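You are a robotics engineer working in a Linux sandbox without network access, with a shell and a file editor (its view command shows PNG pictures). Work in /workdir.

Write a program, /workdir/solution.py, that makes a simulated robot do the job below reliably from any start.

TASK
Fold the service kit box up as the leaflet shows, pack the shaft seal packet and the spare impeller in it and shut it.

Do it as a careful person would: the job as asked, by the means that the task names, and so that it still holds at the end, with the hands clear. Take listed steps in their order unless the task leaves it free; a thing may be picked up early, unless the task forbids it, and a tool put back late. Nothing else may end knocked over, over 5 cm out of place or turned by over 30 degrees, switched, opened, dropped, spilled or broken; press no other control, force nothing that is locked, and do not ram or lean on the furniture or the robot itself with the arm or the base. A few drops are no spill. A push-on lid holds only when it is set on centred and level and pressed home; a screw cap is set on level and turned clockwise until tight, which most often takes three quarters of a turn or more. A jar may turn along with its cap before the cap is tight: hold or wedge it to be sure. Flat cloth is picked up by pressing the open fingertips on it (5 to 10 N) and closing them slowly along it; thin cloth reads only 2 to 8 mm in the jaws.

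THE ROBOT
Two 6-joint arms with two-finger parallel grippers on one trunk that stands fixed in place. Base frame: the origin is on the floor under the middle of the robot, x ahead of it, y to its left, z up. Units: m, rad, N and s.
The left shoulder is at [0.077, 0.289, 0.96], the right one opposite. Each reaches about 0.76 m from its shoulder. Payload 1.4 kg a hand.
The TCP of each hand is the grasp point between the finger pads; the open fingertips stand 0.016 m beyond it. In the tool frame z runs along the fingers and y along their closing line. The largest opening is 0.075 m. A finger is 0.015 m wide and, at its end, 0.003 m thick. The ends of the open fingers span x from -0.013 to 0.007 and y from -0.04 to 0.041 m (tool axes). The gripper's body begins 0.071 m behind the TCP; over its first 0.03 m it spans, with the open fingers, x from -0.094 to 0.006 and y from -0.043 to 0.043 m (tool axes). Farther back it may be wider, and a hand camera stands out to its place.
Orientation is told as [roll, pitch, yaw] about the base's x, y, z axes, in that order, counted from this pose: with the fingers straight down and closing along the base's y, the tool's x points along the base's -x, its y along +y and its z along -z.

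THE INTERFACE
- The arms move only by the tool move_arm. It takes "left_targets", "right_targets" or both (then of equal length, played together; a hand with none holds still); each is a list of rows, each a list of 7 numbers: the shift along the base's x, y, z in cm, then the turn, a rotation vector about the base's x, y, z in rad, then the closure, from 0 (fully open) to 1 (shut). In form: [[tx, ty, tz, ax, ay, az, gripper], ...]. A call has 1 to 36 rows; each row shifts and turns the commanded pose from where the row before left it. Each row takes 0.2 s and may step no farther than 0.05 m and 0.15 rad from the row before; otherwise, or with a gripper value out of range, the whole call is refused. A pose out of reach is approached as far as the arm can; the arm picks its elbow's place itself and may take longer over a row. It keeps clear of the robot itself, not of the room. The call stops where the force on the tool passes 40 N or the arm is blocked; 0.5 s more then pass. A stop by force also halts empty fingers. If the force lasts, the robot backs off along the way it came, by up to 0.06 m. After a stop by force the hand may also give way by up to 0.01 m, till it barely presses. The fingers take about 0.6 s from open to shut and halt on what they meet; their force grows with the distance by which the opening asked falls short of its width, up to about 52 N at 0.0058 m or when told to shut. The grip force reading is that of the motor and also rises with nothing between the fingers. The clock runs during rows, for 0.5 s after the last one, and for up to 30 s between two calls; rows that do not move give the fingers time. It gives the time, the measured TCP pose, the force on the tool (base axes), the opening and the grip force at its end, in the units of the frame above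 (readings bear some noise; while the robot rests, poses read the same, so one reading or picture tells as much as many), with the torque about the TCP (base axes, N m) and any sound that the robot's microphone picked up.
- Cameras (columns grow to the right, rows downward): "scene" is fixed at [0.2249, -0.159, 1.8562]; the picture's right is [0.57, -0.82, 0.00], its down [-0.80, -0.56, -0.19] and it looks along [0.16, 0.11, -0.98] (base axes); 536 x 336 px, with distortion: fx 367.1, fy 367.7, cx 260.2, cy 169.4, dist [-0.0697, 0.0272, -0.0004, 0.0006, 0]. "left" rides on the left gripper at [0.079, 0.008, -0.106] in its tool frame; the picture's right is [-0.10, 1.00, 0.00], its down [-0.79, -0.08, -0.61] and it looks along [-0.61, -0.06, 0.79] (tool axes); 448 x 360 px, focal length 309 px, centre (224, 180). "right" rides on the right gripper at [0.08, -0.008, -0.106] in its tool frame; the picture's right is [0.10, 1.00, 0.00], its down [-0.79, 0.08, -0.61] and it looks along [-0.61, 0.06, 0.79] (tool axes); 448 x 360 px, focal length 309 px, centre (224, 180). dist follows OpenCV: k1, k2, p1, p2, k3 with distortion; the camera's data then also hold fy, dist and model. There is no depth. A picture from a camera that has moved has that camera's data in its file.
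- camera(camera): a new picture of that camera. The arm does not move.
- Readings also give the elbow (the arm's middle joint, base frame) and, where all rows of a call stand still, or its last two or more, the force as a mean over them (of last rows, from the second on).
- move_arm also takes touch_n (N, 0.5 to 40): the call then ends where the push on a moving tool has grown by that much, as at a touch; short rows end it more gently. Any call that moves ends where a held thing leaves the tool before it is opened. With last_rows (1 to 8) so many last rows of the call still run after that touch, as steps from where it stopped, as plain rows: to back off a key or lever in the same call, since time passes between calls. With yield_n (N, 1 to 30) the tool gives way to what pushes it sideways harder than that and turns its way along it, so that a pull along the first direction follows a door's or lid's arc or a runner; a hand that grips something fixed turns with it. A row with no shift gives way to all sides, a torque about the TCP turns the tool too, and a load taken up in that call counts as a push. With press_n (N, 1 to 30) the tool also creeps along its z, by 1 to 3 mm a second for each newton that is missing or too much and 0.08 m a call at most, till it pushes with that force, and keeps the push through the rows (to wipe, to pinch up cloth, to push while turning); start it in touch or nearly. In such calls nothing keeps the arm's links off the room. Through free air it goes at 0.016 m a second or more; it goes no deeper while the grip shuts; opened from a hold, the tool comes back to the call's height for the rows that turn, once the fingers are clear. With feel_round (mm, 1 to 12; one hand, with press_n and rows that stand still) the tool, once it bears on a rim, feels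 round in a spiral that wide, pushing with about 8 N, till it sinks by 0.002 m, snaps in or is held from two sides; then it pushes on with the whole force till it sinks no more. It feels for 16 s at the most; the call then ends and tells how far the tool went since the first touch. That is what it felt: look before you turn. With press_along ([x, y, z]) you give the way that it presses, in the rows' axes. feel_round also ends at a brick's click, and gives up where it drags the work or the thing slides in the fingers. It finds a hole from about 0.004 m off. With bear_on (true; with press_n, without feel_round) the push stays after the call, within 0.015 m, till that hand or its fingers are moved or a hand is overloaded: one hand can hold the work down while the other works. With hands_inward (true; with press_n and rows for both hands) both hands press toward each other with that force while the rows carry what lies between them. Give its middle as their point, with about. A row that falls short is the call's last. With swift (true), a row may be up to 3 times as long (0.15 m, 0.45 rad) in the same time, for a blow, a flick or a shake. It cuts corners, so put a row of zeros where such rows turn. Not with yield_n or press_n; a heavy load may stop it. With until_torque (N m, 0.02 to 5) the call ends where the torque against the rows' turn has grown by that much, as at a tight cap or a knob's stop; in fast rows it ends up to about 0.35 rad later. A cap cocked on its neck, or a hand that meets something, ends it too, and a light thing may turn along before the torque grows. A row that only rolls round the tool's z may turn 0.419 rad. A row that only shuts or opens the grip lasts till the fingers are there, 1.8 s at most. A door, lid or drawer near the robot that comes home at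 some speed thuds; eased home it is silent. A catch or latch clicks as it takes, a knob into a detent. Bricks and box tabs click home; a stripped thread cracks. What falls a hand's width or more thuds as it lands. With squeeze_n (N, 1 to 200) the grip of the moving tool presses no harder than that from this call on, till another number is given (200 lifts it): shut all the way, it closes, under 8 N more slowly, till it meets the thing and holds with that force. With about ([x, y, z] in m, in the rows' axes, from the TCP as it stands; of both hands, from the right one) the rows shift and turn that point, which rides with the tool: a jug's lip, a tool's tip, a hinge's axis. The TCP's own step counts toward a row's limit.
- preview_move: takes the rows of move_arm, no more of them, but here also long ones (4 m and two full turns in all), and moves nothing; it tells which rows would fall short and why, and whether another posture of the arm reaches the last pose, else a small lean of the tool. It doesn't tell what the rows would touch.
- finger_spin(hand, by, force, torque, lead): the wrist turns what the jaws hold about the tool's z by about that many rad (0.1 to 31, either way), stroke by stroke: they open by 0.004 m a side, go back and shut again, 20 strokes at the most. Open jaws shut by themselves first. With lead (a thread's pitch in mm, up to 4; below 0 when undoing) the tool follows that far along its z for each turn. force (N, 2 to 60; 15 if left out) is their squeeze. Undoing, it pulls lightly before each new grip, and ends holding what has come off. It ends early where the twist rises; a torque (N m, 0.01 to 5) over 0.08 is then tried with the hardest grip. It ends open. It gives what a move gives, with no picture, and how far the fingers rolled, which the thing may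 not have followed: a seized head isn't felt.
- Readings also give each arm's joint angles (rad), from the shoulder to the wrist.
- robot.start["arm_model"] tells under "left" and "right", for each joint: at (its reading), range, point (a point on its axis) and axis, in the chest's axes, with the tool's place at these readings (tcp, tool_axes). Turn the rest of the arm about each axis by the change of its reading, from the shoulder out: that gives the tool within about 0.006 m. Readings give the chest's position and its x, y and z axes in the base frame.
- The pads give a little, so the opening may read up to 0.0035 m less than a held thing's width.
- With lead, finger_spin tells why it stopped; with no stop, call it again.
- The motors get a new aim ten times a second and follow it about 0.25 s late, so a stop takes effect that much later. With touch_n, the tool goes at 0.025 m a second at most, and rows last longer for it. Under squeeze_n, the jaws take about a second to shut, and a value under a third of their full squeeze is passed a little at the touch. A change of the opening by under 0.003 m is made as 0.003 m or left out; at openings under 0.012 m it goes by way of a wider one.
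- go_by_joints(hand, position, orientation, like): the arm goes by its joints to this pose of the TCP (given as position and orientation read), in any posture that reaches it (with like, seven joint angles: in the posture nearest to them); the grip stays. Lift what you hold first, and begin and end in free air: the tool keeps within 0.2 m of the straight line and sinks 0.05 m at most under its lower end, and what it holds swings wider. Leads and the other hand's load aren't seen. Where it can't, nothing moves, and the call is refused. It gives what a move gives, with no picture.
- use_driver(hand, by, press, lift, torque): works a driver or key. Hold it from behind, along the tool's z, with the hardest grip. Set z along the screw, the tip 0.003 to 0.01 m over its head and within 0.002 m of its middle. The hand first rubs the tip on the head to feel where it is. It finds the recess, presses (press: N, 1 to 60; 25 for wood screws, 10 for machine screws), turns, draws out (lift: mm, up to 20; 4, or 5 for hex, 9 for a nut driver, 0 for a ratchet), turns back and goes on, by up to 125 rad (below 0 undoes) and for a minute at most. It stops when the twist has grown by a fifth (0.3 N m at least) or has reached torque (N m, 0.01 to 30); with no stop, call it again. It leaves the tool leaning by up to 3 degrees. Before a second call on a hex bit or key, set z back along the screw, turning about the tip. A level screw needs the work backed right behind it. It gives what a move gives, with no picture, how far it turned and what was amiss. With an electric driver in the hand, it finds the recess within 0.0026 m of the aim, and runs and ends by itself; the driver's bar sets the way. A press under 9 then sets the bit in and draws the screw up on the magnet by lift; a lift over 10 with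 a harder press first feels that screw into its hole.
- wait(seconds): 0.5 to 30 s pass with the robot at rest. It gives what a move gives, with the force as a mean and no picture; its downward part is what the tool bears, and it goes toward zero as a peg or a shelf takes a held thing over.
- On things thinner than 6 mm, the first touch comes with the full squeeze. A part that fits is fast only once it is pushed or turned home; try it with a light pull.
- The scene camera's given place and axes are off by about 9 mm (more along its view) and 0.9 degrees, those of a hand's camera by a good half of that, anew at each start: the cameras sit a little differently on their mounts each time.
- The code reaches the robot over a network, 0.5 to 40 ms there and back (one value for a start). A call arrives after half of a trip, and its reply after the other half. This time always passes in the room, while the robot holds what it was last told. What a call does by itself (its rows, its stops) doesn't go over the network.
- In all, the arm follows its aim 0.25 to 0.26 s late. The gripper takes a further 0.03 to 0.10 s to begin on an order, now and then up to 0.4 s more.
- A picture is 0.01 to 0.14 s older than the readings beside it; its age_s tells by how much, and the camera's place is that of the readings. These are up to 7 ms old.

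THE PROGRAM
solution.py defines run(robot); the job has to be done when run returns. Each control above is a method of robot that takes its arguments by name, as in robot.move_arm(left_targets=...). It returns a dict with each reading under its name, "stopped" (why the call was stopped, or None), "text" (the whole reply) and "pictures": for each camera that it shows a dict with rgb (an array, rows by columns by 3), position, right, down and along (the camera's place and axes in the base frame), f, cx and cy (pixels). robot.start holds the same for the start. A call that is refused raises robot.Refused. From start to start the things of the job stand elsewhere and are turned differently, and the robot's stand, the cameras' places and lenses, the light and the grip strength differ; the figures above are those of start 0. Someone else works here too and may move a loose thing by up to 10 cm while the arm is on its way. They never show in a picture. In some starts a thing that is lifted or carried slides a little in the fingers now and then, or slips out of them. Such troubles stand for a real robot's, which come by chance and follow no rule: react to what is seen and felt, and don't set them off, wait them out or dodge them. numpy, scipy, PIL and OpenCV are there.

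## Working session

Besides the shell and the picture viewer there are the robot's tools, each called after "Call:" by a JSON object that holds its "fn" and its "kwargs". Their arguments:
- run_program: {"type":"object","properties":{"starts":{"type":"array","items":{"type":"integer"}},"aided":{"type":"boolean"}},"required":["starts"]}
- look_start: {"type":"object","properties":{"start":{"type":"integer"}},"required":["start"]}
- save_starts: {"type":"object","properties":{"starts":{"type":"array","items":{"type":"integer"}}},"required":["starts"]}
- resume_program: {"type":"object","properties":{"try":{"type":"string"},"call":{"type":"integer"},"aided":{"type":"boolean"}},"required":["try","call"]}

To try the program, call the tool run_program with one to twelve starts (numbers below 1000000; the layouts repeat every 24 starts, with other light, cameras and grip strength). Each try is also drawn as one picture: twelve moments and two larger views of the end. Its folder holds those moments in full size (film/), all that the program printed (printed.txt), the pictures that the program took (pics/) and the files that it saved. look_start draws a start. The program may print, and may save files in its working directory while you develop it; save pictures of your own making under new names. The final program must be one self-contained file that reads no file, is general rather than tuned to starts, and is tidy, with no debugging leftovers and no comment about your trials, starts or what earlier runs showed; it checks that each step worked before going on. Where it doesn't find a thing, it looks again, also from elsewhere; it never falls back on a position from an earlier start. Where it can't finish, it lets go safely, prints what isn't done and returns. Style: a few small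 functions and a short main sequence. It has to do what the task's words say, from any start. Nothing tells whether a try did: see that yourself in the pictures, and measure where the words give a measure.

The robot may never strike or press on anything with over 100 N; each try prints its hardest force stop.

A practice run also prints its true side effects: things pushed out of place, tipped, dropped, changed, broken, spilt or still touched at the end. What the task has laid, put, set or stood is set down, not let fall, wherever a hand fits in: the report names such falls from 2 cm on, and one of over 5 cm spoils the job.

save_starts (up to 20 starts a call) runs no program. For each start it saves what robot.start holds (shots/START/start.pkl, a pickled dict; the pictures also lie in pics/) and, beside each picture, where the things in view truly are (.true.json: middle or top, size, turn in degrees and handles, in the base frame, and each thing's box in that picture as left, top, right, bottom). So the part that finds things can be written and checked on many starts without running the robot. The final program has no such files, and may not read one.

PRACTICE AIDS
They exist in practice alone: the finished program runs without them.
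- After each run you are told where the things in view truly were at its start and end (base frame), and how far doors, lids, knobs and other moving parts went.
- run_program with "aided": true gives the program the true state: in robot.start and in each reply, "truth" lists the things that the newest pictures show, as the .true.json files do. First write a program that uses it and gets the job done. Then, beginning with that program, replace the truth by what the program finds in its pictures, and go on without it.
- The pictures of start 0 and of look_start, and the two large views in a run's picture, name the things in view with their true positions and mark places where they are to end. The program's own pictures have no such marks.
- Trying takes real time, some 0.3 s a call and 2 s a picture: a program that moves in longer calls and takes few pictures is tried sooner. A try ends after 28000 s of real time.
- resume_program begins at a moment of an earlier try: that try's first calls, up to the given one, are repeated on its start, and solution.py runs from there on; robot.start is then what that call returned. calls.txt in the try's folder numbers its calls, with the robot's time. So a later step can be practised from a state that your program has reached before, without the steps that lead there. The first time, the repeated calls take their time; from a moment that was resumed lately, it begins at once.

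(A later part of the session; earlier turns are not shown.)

```bash
cd /workdir; cat dev/p1.py
```

```text
"""Fold the service kit box, pack the seal packet and the impeller in it, and shut it.

Lengths are in mm, angles in degrees (joint angles in rad), forces in N. The box frame has its origin on the
table under the middle of the base, X toward a side wall, Y toward the lid and Z up.
"""
import cv2
import numpy as np
from scipy.ndimage import gaussian_filter, map_coordinates
from scipy.spatial.transform import Rotation

DEG = np.pi / 180
X, Y, Z = np.eye(3)
HANDS = ("left", "right")
TABLE = 740.0


class Stuck(Exception):
    """A step cannot be completed."""


# ---------------------------------------------------------------- geometry

def vec(*v):
    return np.array(v, float)


def unit(v):
    return v / np.linalg.norm(v, axis=-1, keepdims=True)


def expm(v):
    return Rotation.from_rotvec(v).as_matrix()


def logm(R):
    return Rotation.from_matrix(R).as_rotvec()


def turn(axis, degrees):
    return expm(axis * degrees * DEG)


def heading(degrees):
    return vec(np.cos(degrees * DEG), np.sin(degrees * DEG), 0)


def upright(camera_side):
    """Tool axes with the fingers straight down and the camera toward the given heading."""
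    x = heading(camera_side)
    return np.stack([x, np.cross(-Z, x), -Z], 1)


class View:
    """A pinhole camera with its picture."""

    def __init__(self, picture, position=None, axes=None):
        self.rgb = picture["rgb"].astype(np.float32)
        self.position = 1000 * np.array(picture["position"]) if position is None else position
        self.axes = np.stack([picture[k] for k in ("right", "down", "along")], 1) if axes is None else axes
        self.focal = vec(picture["f"], picture.get("fy", picture["f"]))
        self.centre = vec(picture["cx"], picture["cy"])
        self.dist = picture.get("dist")

    def project(self, points):
        local = (points - self.position) @ self.axes
        xy = local[..., :2] / np.maximum(local[..., 2:], 1)
        if self.dist is not None:
            k1, k2, p1, p2, k3 = self.dist[:5]
            x, y = xy[..., 0], xy[..., 1]
            r2 = np.minimum(x * x + y * y, 2)
            radial = 1 + r2 * (k1 + r2 * (k2 + r2 * k3))
            xy = np.stack([x * radial + 2 * p1 * x * y + p2 * (r2 + 2 * x * x),
                           y * radial + 2 * p2 * x * y + p1 * (r2 + 2 * y * y)], -1)
        return xy * self.focal + self.centre


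def peak(before, middle, after):
    """Where a parabola through three values has its top, counted from the middle one."""
    return np.clip(0.5 * (before - after) / np.minimum(before - 2 * middle + after, -1e-6), -1, 1)


def sample(image, uv, outside=0.0):
    return map_coordinates(image, [uv[..., 1], uv[..., 0]], order=1, cval=outside)


# ---------------------------------------------------------------- the blank

CARD = 3.0
SIDE, EAR, END, LID, FLAP, WING = 86.5, 73.2, 76.6, 129.7, 272.0, 82.0


def blank_panels():
    """name: (parent, point on the crease, folding axis, outline), all as the blank lies flat."""
    def both(half):
        return half + [(-x, y) for x, y in half[::-1]]

    panels = {
        "base": (None, (0, 0), X, both([(SIDE, -END), (SIDE, END)])),
        "front": ("base", (0, -END), -X, both([(88, -129.6), (88, -END)])),
        "top": ("front", (0, -129.6), -X, both([(86, -136.5), (86, -129.6)])),
        "inner": ("top", (0, -136.5), -X, both([(81.2, -185.8), (84.4, -136.5)])),
        "back": ("base", (0, END), X, both([(88, END), (88, LID)])),
        "lid": ("back", (0, LID), X, both([(WING, LID), (WING, FLAP)])),
        "flap": ("lid", (0, FLAP), X, both([(74, FLAP), (62, 316.7)])),
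    }
    for m, tag in ((1, "+"), (-1, "-")):
        panels["side" + tag] = ("base", (m * SIDE, 0), -m * Y,
                                [(m * x, y) for x, y in ((SIDE, -EAR), (140, -EAR), (140, EAR), (SIDE, EAR))])
        for n, end in ((-1, "front"), (1, "back")):
            outline = ((90, EAR), (138, EAR), (138, 112), (128, 132), (90, 132))
            panels[f"{end} ear{tag}"] = ("side" + tag, (0, n * EAR), n * X, [(m * x, n * y) for x, y in outline])
        outline = ((WING, 135.5), (92, 137.5), (103, 146), (116, 163.5), (127.5, 184), (127.5, 247), (WING, 265.5))
        panels["wing" + tag] = ("lid", (m * WING, 0), -m * Y, [(m * x, y) for x, y in outline])
    return panels


PANELS = blank_panels()
NAMES = list(PANELS)


def outline_sides(outline):
    """Start, end and outward normal of each side of a convex outline."""
    a = np.array(outline, float)
    b = np.roll(a, -1, 0)
    normal = unit((b - a)[:, ::-1] * [1, -1])
    return a, b, normal * np.sign(np.sum(normal * (a - a.mean(0)), 1))[:, None]


def blank_edges(spacing=4.0):
    """Points along the outlines: place, outward normal, panel, and the crease they lie on (0 for a cut edge)."""
    rows = []
    for i, (name, (_, _, _, outline)) in enumerate(PANELS.items()):
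        for a, b, normal in zip(*outline_sides(outline)):
            crease = 0
            for j, (parent, point, axis, _) in enumerate(PANELS.values()):
                on_line = abs(normal @ axis[:2]) < 0.01 and abs(normal @ (a - point)) < 0.5
                if j and on_line and (j == i or parent == name):
                    crease = j
            length = np.linalg.norm(b - a)
            for u in np.arange(3, length - 2, spacing):
                p = a + (b - a) * u / length
                tab = name == "inner" and normal[1] < -0.99 and 27 < abs(p[0]) < 68
                if not tab:
                    rows.append([*p, CARD / 2, *normal, 0, i, crease])
    rows = np.array(rows)
    return rows[:, :3], rows[:, 3:6], rows[:, 6].astype(int), rows[:, 7].astype(int)


EDGE_POINT, EDGE_NORMAL, EDGE_PANEL, EDGE_CREASE = blank_edges()
OUTLINES = [outline_sides(p[3]) for p in PANELS.values()]
MOVES = np.eye(len(NAMES), dtype=bool)
for _i, (_parent, *_) in enumerate(PANELS.values()):
    if _parent:
        MOVES[_i] |= MOVES[NAMES.index(_parent)]


def fold_up(origin, yaw, angles):
    """Rotation and shift of every panel, and point and axis of its crease, for the given crease angles."""
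    rotations, shifts, points, axes = [], [], [], []
    for (parent, point, axis, _), angle in zip(PANELS.values(), angles):
        i = NAMES.index(parent) if parent else None
        R, t = (rotations[i], shifts[i]) if parent else (turn(Z, yaw), origin)
        point = vec(*point, CARD / 2)
        points.append(R @ point + t)
        axes.append(R @ axis)
        rotations.append(R @ turn(axis, angle if parent else 0))
        shifts.append(points[-1] - rotations[-1] @ point)
    return tuple(map(np.array, (rotations, shifts, points, axes)))


def first_hit(eye, targets, rotations, shifts, skip):
    """How far along each ray (1 at its target) the nearest panel other than `skip` is met."""
    nearest = np.full(len(targets), np.inf)
    for i, (R, t, (corners, _, normals)) in enumerate(zip(rotations, shifts, OUTLINES)):
        start, ray = (eye - t) @ R, (targets - eye) @ R
        reach = (CARD / 2 - start[2]) / np.where(np.abs(ray[:, 2]) < 1e-6, 1e-6, ray[:, 2])
        at = start[:2] + reach[:, None] * ray[:, :2]
        inside = (at @ normals.T - np.sum(corners * normals, 1) < 1).all(1)
        nearest = np.where(inside & (reach > 0) & (skip != i), np.minimum(nearest, reach), nearest)
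    return nearest


# ---------------------------------------------------------------- the arms

LINKS = np.array([[0, 0, 0], [20, 0, 0], [0, 0, 264], [-60, 0, 245], [0, 0, 74], [0, 0, 0]], float)
JOINT_AXES = np.array([Z, Y, Y, Y, X, Z])
WRIST_TO_TCP = vec(44, 0, 166.3)
JOINT_LOW = vec(-2.58, -1.53, 0.3, -1.536, -1.53, -2.059)
JOINT_HIGH = vec(2.58, 2.05, 3.05, 1.536, 1.53, 2.059)
STIFFNESS = 1000 * vec(80, 80, 80, 10, 10, 10)
FRICTION = vec(0.003, 0.013, 0.009, 0.007, 0.0085, 0.007)
DROOP = vec(0, 0.003, -0.007, 0.003, 0, 0)
TIP = vec(0, 0, 16)
OPEN = 75.0


def chain(shoulder, joints):
    """TCP, tool axes, and the axis and a point of every joint, for any number of postures."""
    turns = expm((JOINT_AXES * joints[..., None]).reshape(-1, 3)).reshape(*joints.shape, 3, 3)
    R, p, axes, points = np.broadcast_to(np.eye(3), turns[..., 0, :, :].shape), shoulder, [], []
    for k in range(6):
        p = p + R @ LINKS[k]
        axes.append(R @ JOINT_AXES[k])
        points.append(p)
        R = R @ turns[..., k, :, :]
    return p + R @ WRIST_TO_TCP, R, np.stack(axes, -2), np.stack(points, -2)


def solve(shoulder, tcp, R):
    """Joint angles for any number of poses, and the margin (rad) that each keeps to the arm's limits."""
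    wrist = tcp - R @ WRIST_TO_TCP - shoulder
    swing = np.arctan2(wrist[..., 1], wrist[..., 0])
    c, s = np.cos(swing)[..., None], np.sin(swing)[..., None]
    ahead, aside = c * R[..., 0, :] + s * R[..., 1, :], c * R[..., 1, :] - s * R[..., 0, :]
    pitch = np.arctan2(ahead[..., 2], R[..., 2, 2]) % (2 * np.pi)
    out = np.hypot(wrist[..., 0], wrist[..., 1]) - LINKS[1, 0] - LINKS[4, 2] * np.sin(pitch)
    up = wrist[..., 2] - LINKS[4, 2] * np.cos(pitch)
    upper, fore = LINKS[2, 2], np.linalg.norm(LINKS[3])
    stretch = (out ** 2 + up ** 2 - upper ** 2 - fore ** 2) / (2 * upper * fore)
    bend = np.arccos(np.clip(stretch, -1, 1))
    lift = np.arctan2(out, up) - np.arctan2(fore * np.sin(bend), upper + fore * np.cos(bend))
    elbow = bend - np.arctan2(LINKS[3, 0], LINKS[3, 2])
    joints = np.stack([swing, lift, elbow, pitch - lift - elbow, -np.arcsin(np.clip(aside[..., 2], -1, 1)),
                       np.arctan2(aside[..., 0], aside[..., 1])], -1)
    margin = np.minimum(joints - JOINT_LOW, JOINT_HIGH - joints).min(-1)
    return joints, np.minimum(margin, 2 * (0.98 - stretch))


# balls that cover an open hand, from its TCP: fingers, body, camera; the last five radii are for wrist and arm
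BALLS = np.array([[0, 38, 6], [0, -38, 6], [-31, 35, -51], [-31, -35, -51], [-52, 0, -82], [-40, 0, -142],
                  [88, 0, -122], [25, 0, -118]], float)
RADII = vec(10, 10, 37, 37, 55, 38, 22, 18, 44, 54, 48, 98, 48)


def other(name):
    return HANDS[name == "left"]


def balls_of(shoulder, joints, opening):
    tcp, R, axes, points = chain(shoulder, joints)
    hand = tcp[..., None, :] + (opening / OPEN * Y + X + Z) * BALLS @ R.swapaxes(-1, -2)
    root, elbow, knuckle, wrist = (points[..., k, :] for k in range(1, 5))
    arm = [0.16 * knuckle + 0.84 * wrist - 70 * axes[..., 4, :], knuckle, 0.43 * elbow + 0.57 * knuckle,
           elbow + 0.31 * np.cross(knuckle - elbow, axes[..., 2, :]), (root + elbow) / 2]
    return np.concatenate([hand, np.stack(arm, -2)], -2)


def gravity_load(shoulder, joints):
    """The weight's torque on each joint, scaled to about one."""
    tcp, R, axes, points = chain(shoulder, joints)
    masses = ((1.0, points[1:3].mean(0), 2), (1.0, points[2:4].mean(0), 3), (0.85, points[4], 4),
              (0.7, tcp + R @ vec(-40, 0, -110), 6))
    torque = sum((np.arange(6) < n) * np.sum(np.cross(at - points, -9.81 * kg * Z) * axes, 1) for kg, at, n in masses)
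    return torque / vec(1000, 6000, 3000, 1000, 1000, 1000)


class Arm:
    """One arm: its readings, its calibration, and the rows that bring a point of the hand to a goal."""

    # joint offsets, sag of four joints, camera shift and camera turn
    SPREAD = np.r_[[1.3 * DEG] * 3, [2 * DEG] * 3, [0.5 * DEG] * 4, [5.0] * 3, [0.5 * DEG] * 3]
    USUAL = np.r_[[0] * 6, vec(0.5, 0.2, 1.0, 1.0) * DEG, [0] * 6]

    def __init__(self, name, start, calibration):
        self.name, self.cal = name, calibration
        self.shoulder = 1000 * np.array(start["chest position"]) + vec(60, 300 if name == "left" else -300, 0)
        self.read(start)
        tcp, R = chain(self.shoulder, self.joints)[:2]
        view = View(start["pictures"][name])
        self.mount = (view.position - tcp) @ R, R.T @ view.axes
        self.point, self.width = TIP, self.opening
        self.fingers = None
        self.rest()

    def read(self, reply):
        R = Rotation.from_euler("xyz", reply[self.name + "_orientation"]).as_matrix() @ upright(180)
        self.joints = solve(self.shoulder, 1000 * np.array(reply[self.name + "_position"]), R)[0]
        self.opening = 1000 * reply[self.name + "_gripper_width"]

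    def rest(self):
        """Take the measured posture as the commanded one."""
        self.aim, self.sent = self.joints, self.joints
        self.sliding, self.force = np.zeros(6), np.zeros(3)

    def slack(self, joints):
        return self.cal[:6] + np.r_[0, self.cal[6:10], 0] * gravity_load(self.shoulder, joints)

    def pose(self, joints=None):
        """Where the chosen point of the hand truly is, and the tool axes."""
        joints = self.joints if joints is None else joints
        tcp, R = chain(self.shoulder, joints + self.slack(joints))[:2]
        return tcp + R @ self.point, R

    def camera(self):
        """Place and axes of the hand camera, and how both change with the calibration."""
        tcp, R, axes, points = chain(self.shoulder, self.joints + self.slack(self.joints))
        position = tcp + R @ (self.mount[0] + self.cal[10:13])
        twists = np.c_[np.cross(axes, position - points), axes]
        sag = (twists * gravity_load(self.shoulder, self.joints)[:, None])[1:5]
        change = np.r_[twists, sag, np.kron(np.eye(2), R.T)]
        return position, R @ expm(self.cal[13:16]) @ self.mount[1], change.T

    def push(self):
        """The force that the hand exerts, from how far the joints are held back."""
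        tcp, R, axes, points = chain(self.shoulder, self.joints)
        lever = np.cross(axes, tcp + R @ self.point - points) / (STIFFNESS * FRICTION)[:, None]
        lag = (self.sent - self.joints - DROOP) / FRICTION - 0.7 * self.sliding
        return np.linalg.lstsq(lever, lag, rcond=None)[0]

    def row(self, p, R, force, width):
        """Rows toward a true pose, led by what friction and the wanted force will hold the joints back."""
        joints, margin = solve(self.shoulder, p - R @ self.point, R)
        if margin < -0.25:
            raise Stuck(f"a pose is out of the {self.name} arm's reach")
        _, _, axes, points = chain(self.shoulder, joints)
        aim = joints - self.slack(joints)
        self.sliding = np.clip(self.sliding + (aim - self.aim) / 0.004, -1, 1)
        lead = np.cross(axes, p - points) @ force / STIFFNESS + FRICTION * self.sliding + DROOP
        sent = np.clip(aim + lead, JOINT_LOW + 0.01, JOINT_HIGH - 0.01)
        (p0, R0), (p1, R1) = chain(self.shoulder, self.sent)[:2], chain(self.shoulder, sent)[:2]
        self.aim, self.sent, self.force, self.width = aim, sent, force, width
        step = np.r_[(p1 - p0) / 10, logm(R1 @ R0.T)]
        count = int(max(np.linalg.norm(step[:3]) / 4.9, np.linalg.norm(step[3:]) / 0.148)) + 1
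        return [[*map(float, step / count), float(np.clip(1 - width / OPEN, 0, 1))]] * count


def finger_hull(side, opening):
    """Corners of one finger in the tool frame."""
    corners = [(6, 0, 16), (-6, 0, 16), (6, 3, 16), (-6, 3, 16), (7, 0, -65), (7, 32, -42), (7, 32, -65),
               (-70, 0, -42), (-70, 32, -42)]
    return np.array(corners, float) * [1, side, 1] + side * opening / 2 * Y


def hand_hulls(arm):
    """Convex pieces that cover the hand and the forearm, in the base frame."""
    tcp, R, _, points = chain(arm.shoulder, arm.joints + arm.slack(arm.joints))
    cube = np.array([[x, y, z] for x in (-1, 1) for y in (-1, 1) for z in (-1, 1)], float)
    hulls = [tcp + finger_hull(side, arm.opening) @ R.T for side in (1, -1)]
    hulls.append(tcp + (vec(-44, 0, -115) + cube * [52, 58, 55]) @ R.T)
    hulls.append(tcp + (vec(50, 0, -125) + cube * [60, 25, 25]) @ R.T)
    return hulls + [np.r_[a + 40 * cube, b + 40 * cube] for a, b in zip(points[1:4], points[2:5])]


def covered(view, hulls, margin):
    """The pixels that convex pieces hide, widened by a margin."""
    mask = np.zeros(view.rgb.shape[:2], np.uint8)
    for hull in hulls:
        hull = np.concatenate([hull, (hull[:, None] + hull[None]).reshape(-1, 3) / 2])
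        hull = hull[(hull - view.position) @ view.axes[:, 2] > 15]
        if len(hull):
            cv2.fillConvexPoly(mask, cv2.convexHull(view.project(hull).astype(np.int32)), 1)
    return cv2.dilate(mask, cv2.getStructuringElement(cv2.MORPH_ELLIPSE, (2 * margin + 1,) * 2)) > 0


# ---------------------------------------------------------------- what is known of the box and the arms

class Belief:
    """A Kalman estimate of the box's place, its crease angles and both arms' calibration, fed by pictures."""

    PLACE, ANGLES = slice(0, 4), slice(4, 4 + len(NAMES))
    CAL = {"left": slice(ANGLES.stop, ANGLES.stop + 16), "right": slice(ANGLES.stop + 16, ANGLES.stop + 32)}

    def __init__(self, start):
        self.x = np.r_[0, 0, TABLE, 0, np.zeros(len(NAMES)), Arm.USUAL, Arm.USUAL]
        self.cov = np.diag(np.r_[15, 15, 3, 3, np.full(len(NAMES), 0.05), Arm.SPREAD, Arm.SPREAD] ** 2)
        self.arms = {name: Arm(name, start, self.x[self.CAL[name]]) for name in HANDS}

    @property
    def origin(self):
        return self.x[:3].copy()

    @property
    def axes(self):
        return turn(Z, self.x[3])

    @property
    def angles(self):
        return self.x[self.ANGLES]

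    def place_box(self, place, yaw):
        """Adopt a rough place."""
        self.x[:2], self.x[3] = place[:2], yaw
        self.loosen(6, 2)

    def angle(self, name):
        return self.x[self.ANGLES][NAMES.index(name)]

    def expect(self, name, angle, spread):
        """Replace what is known of a crease."""
        i = self.ANGLES.start + NAMES.index(name)
        self.x[i], self.cov[i], self.cov[:, i] = angle, 0, 0
        self.cov[i, i] = spread ** 2

    def loosen(self, shift, twist):
        """Allow for the box having slid."""
        self.cov[self.PLACE, self.PLACE] += np.diag(vec(shift, shift, 0, twist) ** 2)

    def folded(self):
        return fold_up(self.origin, self.x[3], self.x[self.ANGLES])

    def outline(self):
        rotations, shifts = self.folded()[:2]
        return np.einsum("nij,nj->ni", rotations[EDGE_PANEL], EDGE_POINT) + shifts[EDGE_PANEL]

    def hand_view(self, name, picture, jitter=np.zeros(6)):
        position, axes, _ = self.arms[name].camera()
        return View(picture, position + jitter[:3], expm(jitter[3:]) @ axes)

    def motion_in(self, view, name, points):
        """How the pixels of fixed points move with the state and with the camera's own jitter."""
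        pixel = np.stack([view.project(points + 0.01 * e) - view.project(points) for e in np.eye(3)], -1) / 0.01
        jitter = -np.concatenate([pixel, np.cross((points - view.position)[:, None], pixel)], -1)
        state = np.zeros((len(points), 2, len(self.x)))
        state[..., self.CAL[name]] = jitter @ self.arms[name].camera()[2]
        return pixel, np.concatenate([state, jitter], -1)

    def see_fingertips(self, name, pictures):
        """Fix the camera's mount by the tips of the open fingers, which stay dark in every picture."""
        arm = self.arms[name]
        brightest = np.max([gaussian_filter(p["rgb"].mean(2), 0.6) for p in pictures], 0)
        tips = np.array([[5.5, side * 39.5, 16] for side in (1, -1)])

        def pixels(cal):
            return View(pictures[0], arm.mount[0] + cal[10:13], expm(cal[13:16]) @ arm.mount[1]).project(tips).ravel()

        found = []
        for u, v in pixels(np.zeros(16)).reshape(2, 2).astype(int):
            patch = brightest[v - 55:v + 75, u - 55:u + 55]
            level = (np.percentile(patch, 3) + np.percentile(patch[:15], 50)) / 2
            labels = cv2.connectedComponents((patch < level).astype(np.uint8))[1]
            finger = np.isin(labels, labels[-1][labels[-1] > 0])
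            top = np.flatnonzero(finger.sum(1) >= 2)
            if not len(top) or top[0] < 3:
                return False
            rows = slice(top[0] - 1, top[0] + 3)
            column = np.nonzero(finger[rows])[1].mean()
            profile = sample(patch, np.c_[np.full(50, column), top[0] - 3 + np.arange(50) / 10])
            found += [u - 55 + column, v - 55 + top[0] - 3 + np.argmax(profile < level) / 10]
        for _ in range(1):
            H = np.zeros((4, len(self.x)))
            H[:, self.CAL[name]] = np.stack([pixels(arm.cal + 1e-4 * e) - pixels(arm.cal) for e in np.eye(16)], 1) / 1e-4
            gain = self.cov @ H.T @ np.linalg.inv(H @ self.cov @ H.T + 0.5 ** 2 * np.eye(4))
            self.x += gain @ (found - pixels(arm.cal))
            self.cov -= gain @ H @ self.cov
        return True

    def visible_edges(self, view, hidden):
        """Outline points that this camera sees, their image normals, and whether card lies behind them."""
        rotations, shifts, _, _ = self.folded()
        R = rotations[EDGE_PANEL]
        points = np.einsum("nij,nj->ni", R, EDGE_POINT) + shifts[EDGE_PANEL]
        outward, face = np.einsum("nij,nj->ni", R, EDGE_NORMAL), R[:, :, 2]
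        facing = np.sum(unit(view.position - points) * face, 1)
        points += (np.sign(facing) * CARD / 2)[:, None] * face
        uv = view.project(points)
        normal = unit((view.project(points + 0.1 * np.cross(outward, face)) - uv)[:, ::-1] * [1, -1] + 1e-9)
        normal *= np.sign(np.sum((view.project(points + 0.1 * outward) - uv) * normal, 1))[:, None]
        seen = (EDGE_CREASE == 0) & (np.abs(facing) > 0.2) & ((points - view.position) @ view.axes[:, 2] > 40)
        seen &= sample(hidden, uv, 1) < 0.5
        seen &= first_hit(view.position, points, rotations, shifts, EDGE_PANEL) > 0.99
        on_card = np.isfinite(first_hit(view.position, points + 5 * outward, rotations, shifts, EDGE_PANEL))
        return points[seen], uv[seen], normal[seen], EDGE_PANEL[seen], on_card[seen]

    def see_box(self, name, picture):
        """Fit the box's outline to a hand camera's picture. Returns the share of the outline that agrees."""
        n = len(self.x)
        drift = np.zeros(n)
        drift[self.CAL[name]][:6] = 0.04 * DEG
        prior = np.r_[self.x, np.zeros(6)]
        information = np.linalg.inv(np.pad(self.cov + np.diag(drift ** 2), (0, 6))
                                    + np.diag(np.r_[np.zeros(n), [0.6] * 3, [0.12 * DEG] * 3] ** 2))
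        state, cov = prior.copy(), np.linalg.inv(information)
        view = self.hand_view(name, picture)
        own = self.arms[name]
        other = self.arms[HANDS[name == "left"]]
        hidden = covered(view, hand_hulls(own)[:3], 8) | covered(view, hand_hulls(other), 8)
        hidden = hidden.astype(np.float32)
        brown = gaussian_filter(view.rgb[..., 0] - view.rgb[..., 2], 0.8)
        for shrink in (1, 0.8, 0.6, 0.4, 0.25, 0.15, 0.08, 0.04, 0.02):
            view = self.hand_view(name, picture, state[n:])
            points, uv, normal, panel, on_card = (a for a in self.visible_edges(view, hidden))
            points, uv, normal, panel = (a[~on_card] for a in (points, uv, normal, panel))
            if len(points) < 10:
                break
            pixel, H = self.motion_in(view, name, points)
            _, _, creases, axes = self.folded()
            H[..., :3] = pixel
            H[..., 3] = np.einsum("nij,nj->ni", pixel, np.cross(Z, points - self.origin)) * DEG
            swing = np.cross(axes, points[:, None] - creases) * MOVES[panel][..., None] * DEG
            H[..., self.ANGLES][..., 1:] = np.einsum("nij,nkj->nik", pixel, swing[:, 1:])
            H = np.einsum("ni,nik->nk", normal, H)
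            reach = np.clip(3 * shrink * np.sqrt(np.sum(H @ cov * H, 1)), 3, 60)
            offset, strength = nearest_edge(brown, hidden, uv, normal, reach)
            found = strength > 0.2 * np.percentile(brown, 95)
            step = np.zeros(n + 6)
            for k in range(10):
                scale = np.maximum(0.7, reach * (1 if k < 2 else 0.2))
                weight = found / (1 + ((offset - H @ step) / scale) ** 2) ** 2 / (reach / 2) ** 2
                total = information + (H.T * weight) @ H
                step = np.linalg.solve(total, (H.T * weight) @ offset - information @ (state - prior))
            state += step
            self.x[:] = state[:n]
        else:
            agree = found & (np.abs(offset - H @ step) < 1.5)
            self.last_fit = view, uv, agree
            if agree.mean() > 0.4:
                self.cov = np.linalg.inv(total)[:n, :n]
                return agree.mean()
        self.x[:] = prior[:n]
        return 0.0


def nearest_edge(image, hidden, uv, normal, reach):
    """Offset and size of the clearest drop in the image along each normal, near ones preferred."""
    steps = np.arange(-reach.max() - 2, reach.max() + 2.1, 0.5)
    line = uv[:, None] + normal[:, None] * steps[:, None]
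    values, blocked = sample(image, line), sample(hidden, line, 1) > 0
    drop = np.where(blocked[:, :-6] | blocked[:, 6:], 0, values[:, :-6] - values[:, 6:])
    steps = steps[3:-3]
    away = np.abs(steps) / reach[:, None]
    best = np.clip(np.where(away <= 1, drop * (1 - 0.4 * away), -1).argmax(1), 1, len(steps) - 2)
    around = [drop[np.arange(len(uv)), best + k] for k in (-1, 0, 1)]
    return steps[best] + 0.5 * peak(*around), around[1]
```

```bash
cd /workdir; cat dev/p1b.py dev/p2.py
```

```text
from p1 import *


# ---------------------------------------------------------------- the table seen from above

CELL = 4.0
GRID = np.stack([*np.meshgrid(np.arange(0, 1000, CELL), np.arange(-600, 720, CELL), indexing="ij"),
                 np.full((250, 330), TABLE)], -1)


def cells(points):
    """Column and row in the grid."""
    return ((points[..., :2] - GRID[0, 0, :2]) / CELL)[..., ::-1]


def disc(radius):
    return cv2.getStructuringElement(cv2.MORPH_ELLIPSE, (2 * int(radius) + 1,) * 2)


def grown(mask, radius):
    return cv2.dilate(mask.astype(np.uint8), disc(radius)) > 0


def blobs(mask, smallest_radius):
    """The connected parts of a mask, largest first, without what is thin."""
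    count, labels, stats, _ = cv2.connectedComponentsWithStats(
        cv2.morphologyEx(mask.astype(np.uint8), cv2.MORPH_OPEN, disc(smallest_radius)))
    return [labels == 1 + i for i in np.argsort(-stats[1:, cv2.CC_STAT_AREA])[:12]]


def filled(mask):
    """The convex hull of a mask."""
    hull = np.zeros(mask.shape, np.uint8)
    if mask.any():
        cv2.fillConvexPoly(hull, cv2.convexHull(cv2.findNonZero(mask.astype(np.uint8))), 1)
    return hull > 0


def distance_to(mask):
    return CELL * cv2.distanceTransform((~mask).astype(np.uint8), cv2.DIST_L2, 5)


def tones(view):
    """Warmth (red over blue) and lightness of every pixel, as logarithms."""
    level = np.log(gaussian_filter(view.rgb, (0.7, 0.7, 0)) + 4)
    return level[..., 0] - level[..., 2], level.mean(2)


def table_tone(warmth, lightness):
    """Warmth and lightness of the table, which is the coolest large and bright area."""
    bright = lightness > np.percentile(lightness, 90) - 0.6
    counts, edges = np.histogram(warmth[bright], np.arange(-0.6, 1, 0.01))
    counts = gaussian_filter(counts.astype(float), 1.5)
    peaks = (counts >= np.roll(counts, 1)) & (counts >= np.roll(counts, -1)) & (counts > 0.3 * counts.max())
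    tone = edges[peaks.argmax()] + 0.005
    return tone, np.median(lightness[bright & (np.abs(warmth - tone) < 0.03)])


SIZES = {"packet": vec(70, 50, 18), "impeller": vec(54, 54, 16)}


def box_hulls(origin, yaw, angles):
    """The corners of every panel."""
    return [np.c_[corners, np.full(len(corners), CARD)] @ R.T + t
            for R, t, (corners, _, _) in zip(*fold_up(vec(*origin[:2], TABLE), yaw, angles)[:2], OUTLINES)]


def item_hulls(item, origin, yaw):
    """The corners of the packet, or points round the impeller's two rims."""
    if item == "packet":
        rim = np.array([heading(a) for a in (45, 135, 225, 315)]) * SIZES[item] / np.sqrt(2)
    else:
        rim = np.array([heading(a) for a in range(0, 360, 30)]) * SIZES[item] / 2
    return [vec(*origin[:2], TABLE) + np.r_[rim, rim + SIZES[item] * Z] @ turn(Z, yaw).T]


def silhouette(hulls, eye=1e7 * Z):
    """The grid cells that convex pieces hide from an eye, or else that lie under them."""
    mask = np.zeros(GRID.shape[:2], np.uint8)
    for hull in hulls:
        ray = hull - eye
        spots = cells(eye + ray * (TABLE - eye[2]) / np.minimum(ray[:, 2:], -10))
        cv2.fillConvexPoly(mask, cv2.convexHull(np.round(16 * spots).astype(np.int32)), 1, shift=4)
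    return mask > 0


def lookup(image, points, outside=0.0):
    return sample(image, cells(points), outside)


class Overview:
    """A picture laid out on the table's plane, in tones relative to the table's own."""

    def __init__(self, view, height, arms, bare):
        self.eye = view.position - (height - TABLE) * Z
        uv = view.project(GRID + (height - TABLE) * Z)
        hidden = covered(view, [hull for arm in arms for hull in hand_hulls(arm)], 4)
        self.seen = (sample(hidden.astype(np.float32), uv, 1) < 0.5) & ((GRID - self.eye) @ view.axes[:, 2] > 30)
        warmth, lightness = (sample(image, uv) for image in tones(view))
        if bare is None or np.sum(bare & self.seen) < 300:
            bare = (GRID[..., 0] > 300) & (GRID[..., 0] < 750) & (np.abs(GRID[..., 1]) < 400)
        tone = table_tone(warmth[bare & self.seen], lightness[bare & self.seen]) if np.any(bare & self.seen) else (0, 0)
        self.warmth, self.lightness = warmth - tone[0], lightness - tone[1]

    def match(self, evidence, hulls, origin, yaws, within):
        """The place and yaw at which a thing's silhouette covers the most evidence, and how much of it agrees."""
        column, row = np.clip(np.round(cells(origin)), 0, vec(*GRID.shape[1::-1]) - 1).astype(int)
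        origin, best = GRID[row, column], (-np.inf,)
        near = np.pad((np.linalg.norm(GRID - origin, axis=2) < within)[1:-1, 1:-1], 1)
        for yaw in yaws:
            shape = silhouette(hulls(origin, yaw), self.eye)
            kernel = 2 * shape.astype(np.float32) - grown(shape, 4)
            rows, columns = np.nonzero(kernel)
            top, left = rows.min(initial=row), columns.min(initial=column)
            kernel = kernel[top:rows.max(initial=row) + 1, left:columns.max(initial=column) + 1]
            response = cv2.filter2D(evidence.astype(np.float32), -1, kernel, anchor=(int(column - left), int(row - top)),
                                    borderType=cv2.BORDER_CONSTANT)
            i, j = np.unravel_index(np.where(near, response, -np.inf).argmax(), near.shape)
            if response[i, j] > best[0]:
                best = response[i, j], yaw, GRID[i, j] + CELL * vec(peak(*response[i - 1:i + 2, j]), peak(*response[i, j - 1:j + 2]), 0)
        _, yaw, place = best
        shape = silhouette(hulls(place, yaw), self.eye)
        return place, yaw, np.sum(evidence[shape] > 0.3) / max(np.sum(shape & self.seen), 0.4 * shape.sum(), 1)

    def find_box(self, origin, yaws, angles, within):
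        card = np.where(self.lightness > -1.2, np.clip((self.warmth - 0.33) / 0.1, -1, 1), -0.3) * self.seen
        return self.match(card, lambda place, yaw: box_hulls(place, yaw, angles), origin, yaws, within)

    def find_item(self, item, origin, allowed, within):
        """The blue packet or the brass impeller."""
        colour = -self.warmth - 0.06 if item == "packet" else self.warmth - 0.05
        evidence = np.clip(colour / 0.08, 0, 1) * (self.seen & allowed)
        for reach in (within, 30):
            origin, yaw, agrees = self.match(evidence, lambda place, yaw: item_hulls(item, place, yaw), origin,
                                             range(0, 180 if item == "packet" else 1, 4), reach)
        return origin, yaw, agrees

    def find_furniture(self, box):
        """The table's top and the standing leaflet, given the cells that the box hides."""
        lit = self.seen & (self.lightness > -0.6)
        bare = blobs(lit & (np.abs(self.warmth) < 0.06) | box, 3)
        cream = blobs(lit & (self.warmth > 0.08) & ~grown(box, 5) & filled(bare[0] | (GRID[..., 0] > 600)), 3)
        return filled(bare[0]), filled(cream[0]) if cream and cream[0].sum() > 600 else np.zeros_like(box)
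from p1b import *
import re
from scipy.spatial.distance import cdist
BULGES = np.random.default_rng(0).normal(size=(240, 6)) * np.linspace(0, 0.45, 240)[:, None]


# ---------------------------------------------------------------- moving

class Rig:
    """The robot: moves are queued for each hand, in the box frame, and then played together."""
    adrift = set()
    table = leaflet = None
    leaflet_distance = np.full(GRID.shape[:2], 999.0)
    scene_shift = np.zeros(3)
    items = None
    heard = []

    def __init__(self, robot):
        self.robot = robot
        self.belief = Belief(robot.start)
        self.arms = self.belief.arms
        self.rows = {name: [] for name in HANDS}
        self.origin, self.axes = np.zeros(3), np.eye(3)

    def use_box_frame(self):
        self.origin, self.axes = self.belief.origin, self.belief.axes

    def at(self, name, commanded=False):
        """Place and axes of the hand's working point in the box frame."""
        arm = self.arms[name]
        p, R = arm.pose(arm.aim if commanded else None)
        return (p - self.origin) @ self.axes, self.axes.T @ R

    def push(self, name):
        return self.arms[name].push() @ self.axes

    def to(self, name, p=None, R=None, force=None, width=None, speed=60, spin=30):
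        """Queue a straight move of the working point; what is left out stays as it is."""
        arm = self.arms[name]
        p0, R0 = self.at(name, commanded=True)
        force0, width0 = arm.force @ self.axes, arm.width
        shift = np.zeros(3) if p is None else p - p0
        rotation = np.zeros(3) if R is None else logm(R @ R0.T)
        more = np.zeros(3) if force is None else force - force0
        seconds = np.linalg.norm([shift / speed, rotation / (spin * DEG), more / 15], axis=1).max()
        count = max(1, int(np.ceil(seconds / 0.2)))
        for u in np.arange(1, count + 1) / count:
            self.rows[name] += arm.row(
                self.origin + self.axes @ (p0 + u * shift), self.axes @ expm(u * rotation) @ R0,
                self.axes @ (force0 + u * more), width0 if width is None else width0 + u * (width - width0))

    def stay(self, name, count=1):
        closure = float(np.clip(1 - self.arms[name].width / OPEN, 0, 1))
        self.rows[name] += [[0.0] * 6 + [closure]] * count

    def jaws(self, name, width):
        """Queue a row that only works the jaws, which lasts till they are there."""
        self.stay(name)
        self.arms[name].width = width
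        self.stay(name, 2)

    def room(self, balls):
        """How far the balls of an arm keep from the robot's trunk and from the leaflet."""
        x, y, z = np.moveaxis(balls[..., :10, :], -1, 0)
        trunk = np.hypot(np.maximum(x - 165, 0), np.maximum(np.abs(z - 832) - 30, 0))
        shoulder = np.sqrt((x - 60) ** 2 + (np.abs(y) - 300) ** 2 + (z - 968) ** 2) - 68
        leaflet = lookup(self.leaflet_distance, balls[..., :10, :], 999)
        return (np.min([trunk, shoulder, leaflet], 0) - RADII[:10]).min(-1)

    def travel(self, name, p, R, width=None):
        """Queue a move through free air, joint by joint, bent as needed to keep high and clear of everything."""
        arm, mate = self.arms[name], self.arms[other(name)]
        start = arm.aim + arm.slack(arm.aim)
        goal = solve(arm.shoulder, self.origin + self.axes @ (p - R @ arm.point), self.axes @ R)[0]

        def path(bulge, count):
            u = np.linspace(0, 1, count + 1)[:, None]
            return start + u * (goal - start) + 4 * u * (1 - u) * bulge[..., None, :]

        joints = path(BULGES, 14)
        balls = balls_of(arm.shoulder, joints, arm.opening)
        fixed = balls_of(mate.shoulder, np.array([mate.joints, mate.sent]), mate.opening).reshape(-1, 3)
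        card = self.belief.outline()[::5]
        card = card[card[:, 2] > TABLE + 20]
        gaps = cdist(balls.reshape(-1, 3), np.r_[fixed, card]) - np.r_[RADII, RADII, np.zeros(len(card))]
        room = np.concatenate([gaps.min(1).reshape(balls.shape[:-1]) - RADII, balls[..., 2] - RADII - TABLE - 50,
                               self.room(balls)[..., None],
                               300 * np.minimum(joints - JOINT_LOW, JOINT_HIGH - joints)], -1)
        wanted = np.minimum(np.minimum(room[0, 0], room[0, -1]) - 3, 35)
        bulge = BULGES[(np.maximum(wanted - room, 0).max(1).sum(1) + 15 * np.linalg.norm(BULGES, axis=1)).argmin()]
        tcp, axes = chain(arm.shoulder, path(bulge, 24))[:2]
        pace = np.maximum(np.linalg.norm(np.diff(tcp, axis=0), axis=1) / 42,
                          np.linalg.norm(logm(axes[1:] @ axes[:-1].swapaxes(1, 2)), axis=1) / 0.125)
        for tcp, axes in zip(*chain(arm.shoulder, path(bulge, int(24 * pace.max()) + 1)[1:])[:2]):
            self.rows[name] += arm.row(tcp + axes @ arm.point, axes, np.zeros(3), arm.width if width is None else width)

    def play(self, may_slip=False, **options):
        """Send what is queued. With `may_slip`, the hands go on to their goals when card slides out of the jaws."""
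        count = max(map(len, self.rows.values()))
        for name in HANDS:
            if self.rows[name]:
                self.stay(name, count - len(self.rows[name]))
        rows, self.rows = {n: r for n, r in self.rows.items() if r}, {name: [] for name in HANDS}
        for i in range(0, count, 36):
            reply = self.note(self.robot.move_arm(**{n + "_targets": r[i:i + 36] for n, r in rows.items()}, **options))
            if reply["stopped"]:
                for name, arm in self.arms.items():
                    goal, force = self.at(name, commanded=True), arm.force @ self.axes
                    arm.rest()
                    self.adrift.add(name)
                    if may_slip and "held thing" in reply["stopped"]:
                        self.to(name, *goal, force)
                if any(self.rows.values()):
                    return self.play(may_slip)
                raise Stuck("a move was cut short: " + reply["stopped"])
            for row, metres in re.findall(r"row (\d+):[^)]*short by ([\d.]+) m", reply["text"]):
                self.adrift.update(rows)
                if float(metres) > 0.02 or any(np.any(np.array(r)[i + int(row):, :6]) for r in rows.values()):
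                    for name in rows:
                        self.arms[name].rest()
                    raise Stuck("a move fell short")

    def resync(self, name):
        """In free air, make the commanded pose a known one again."""
        arm = self.arms[name]
        tcp, R = chain(arm.shoulder, arm.joints)[:2]
        orientation = Rotation.from_matrix(R @ upright(180).T).as_euler("xyz")
        arm.rest()
        self.note(self.robot.go_by_joints(hand=name, position=list(tcp / 1000), orientation=list(orientation)))
        self.adrift.discard(name)

    def note(self, reply):
        for name, arm in self.arms.items():
            if name + "_position" in reply:
                arm.read(reply)
        self.heard += re.findall("click|thud", reply.get("text", ""))
        return reply

    def picture(self, camera):
        return self.note(self.robot.camera(camera=camera))["pictures"][camera]

    def overview(self, camera, picture=None):
        picture = picture or self.picture(camera)
        if camera == "scene":
            view = View(picture, 1000 * np.array(picture["position"]) + self.scene_shift)
        else:
            view = self.belief.hand_view(camera, picture)
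        bare = None if self.table is None else self.table & ~self.box_cells(view.position) & ~self.leaflet
        return Overview(view, self.belief.origin[2], self.arms.values(), bare)

    def box_cells(self, *eye):
        return silhouette(box_hulls(self.belief.origin, self.belief.x[3], self.belief.angles), *eye)

    def local(self, points):
        """From the base frame to the box frame."""
        return (points - self.origin) @ self.axes

    def look(self, name):
        """Refresh the belief from this hand's camera."""
        picture, belief = self.picture(name), self.belief
        share = belief.see_box(name, picture)
        if share < 0.75:
            yaws = belief.x[3] + np.arange(-30, 31, 2)
            place, yaw, agrees = self.overview(name, picture).find_box(belief.origin, yaws, belief.angles, 130)
            if agrees > 0.7:
                belief.place_box(place, yaw)
                share = belief.see_box(name, picture)
        self.use_box_frame()
        return share

    def joints_for(self, name, p, R):
        """Joint angles and reach margin for poses of the fingertips in the box frame."""
        return solve(self.arms[name].shoulder, self.origin + (p - R @ TIP) @ self.axes.T, self.axes @ R)


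def leaning(toward, degrees):
    """The turn that makes fingers that point down point toward a heading."""
    return turn(np.cross(heading(toward), Z), degrees)


def calibrate(rig, name):
    """Look at the flat blank from several postures to learn where this arm and its camera truly are."""
    axes = np.array([leaning(toward, lean) @ upright(side) for lean in (10, 28)
                     for toward in range(0, 360, 45) for side in range(0, 360, 30)])
    places = 110 * Z - 40 * axes[:, :, 2] * [1, 1, 0]
    joints, margin = rig.joints_for(name, places, axes)
    usable = np.flatnonzero((margin > 0.12) & (np.abs(joints[:, 5]) < 1.4))
    wrists = joints[usable, 3:] * [1, 1, 0.5]
    chosen = [np.linalg.norm(wrists - wrists.mean(0), axis=1).argmin()]
    while len(chosen) < 5:
        chosen.append(np.linalg.norm(wrists[:, None] - wrists[chosen], axis=2).min(1).argmax())
    pictures = []
    for i in sorted(usable[chosen], key=lambda i: joints[i, 5]):
        rig.travel(name, places[i], axes[i], width=OPEN)
        rig.stay(name)
        rig.play()
        pictures.append(rig.picture(name))
        print(name, rig.belief.see_box(name, pictures[-1]))
    rig.belief.see_fingertips(name, pictures)
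    rig.use_box_frame()
```

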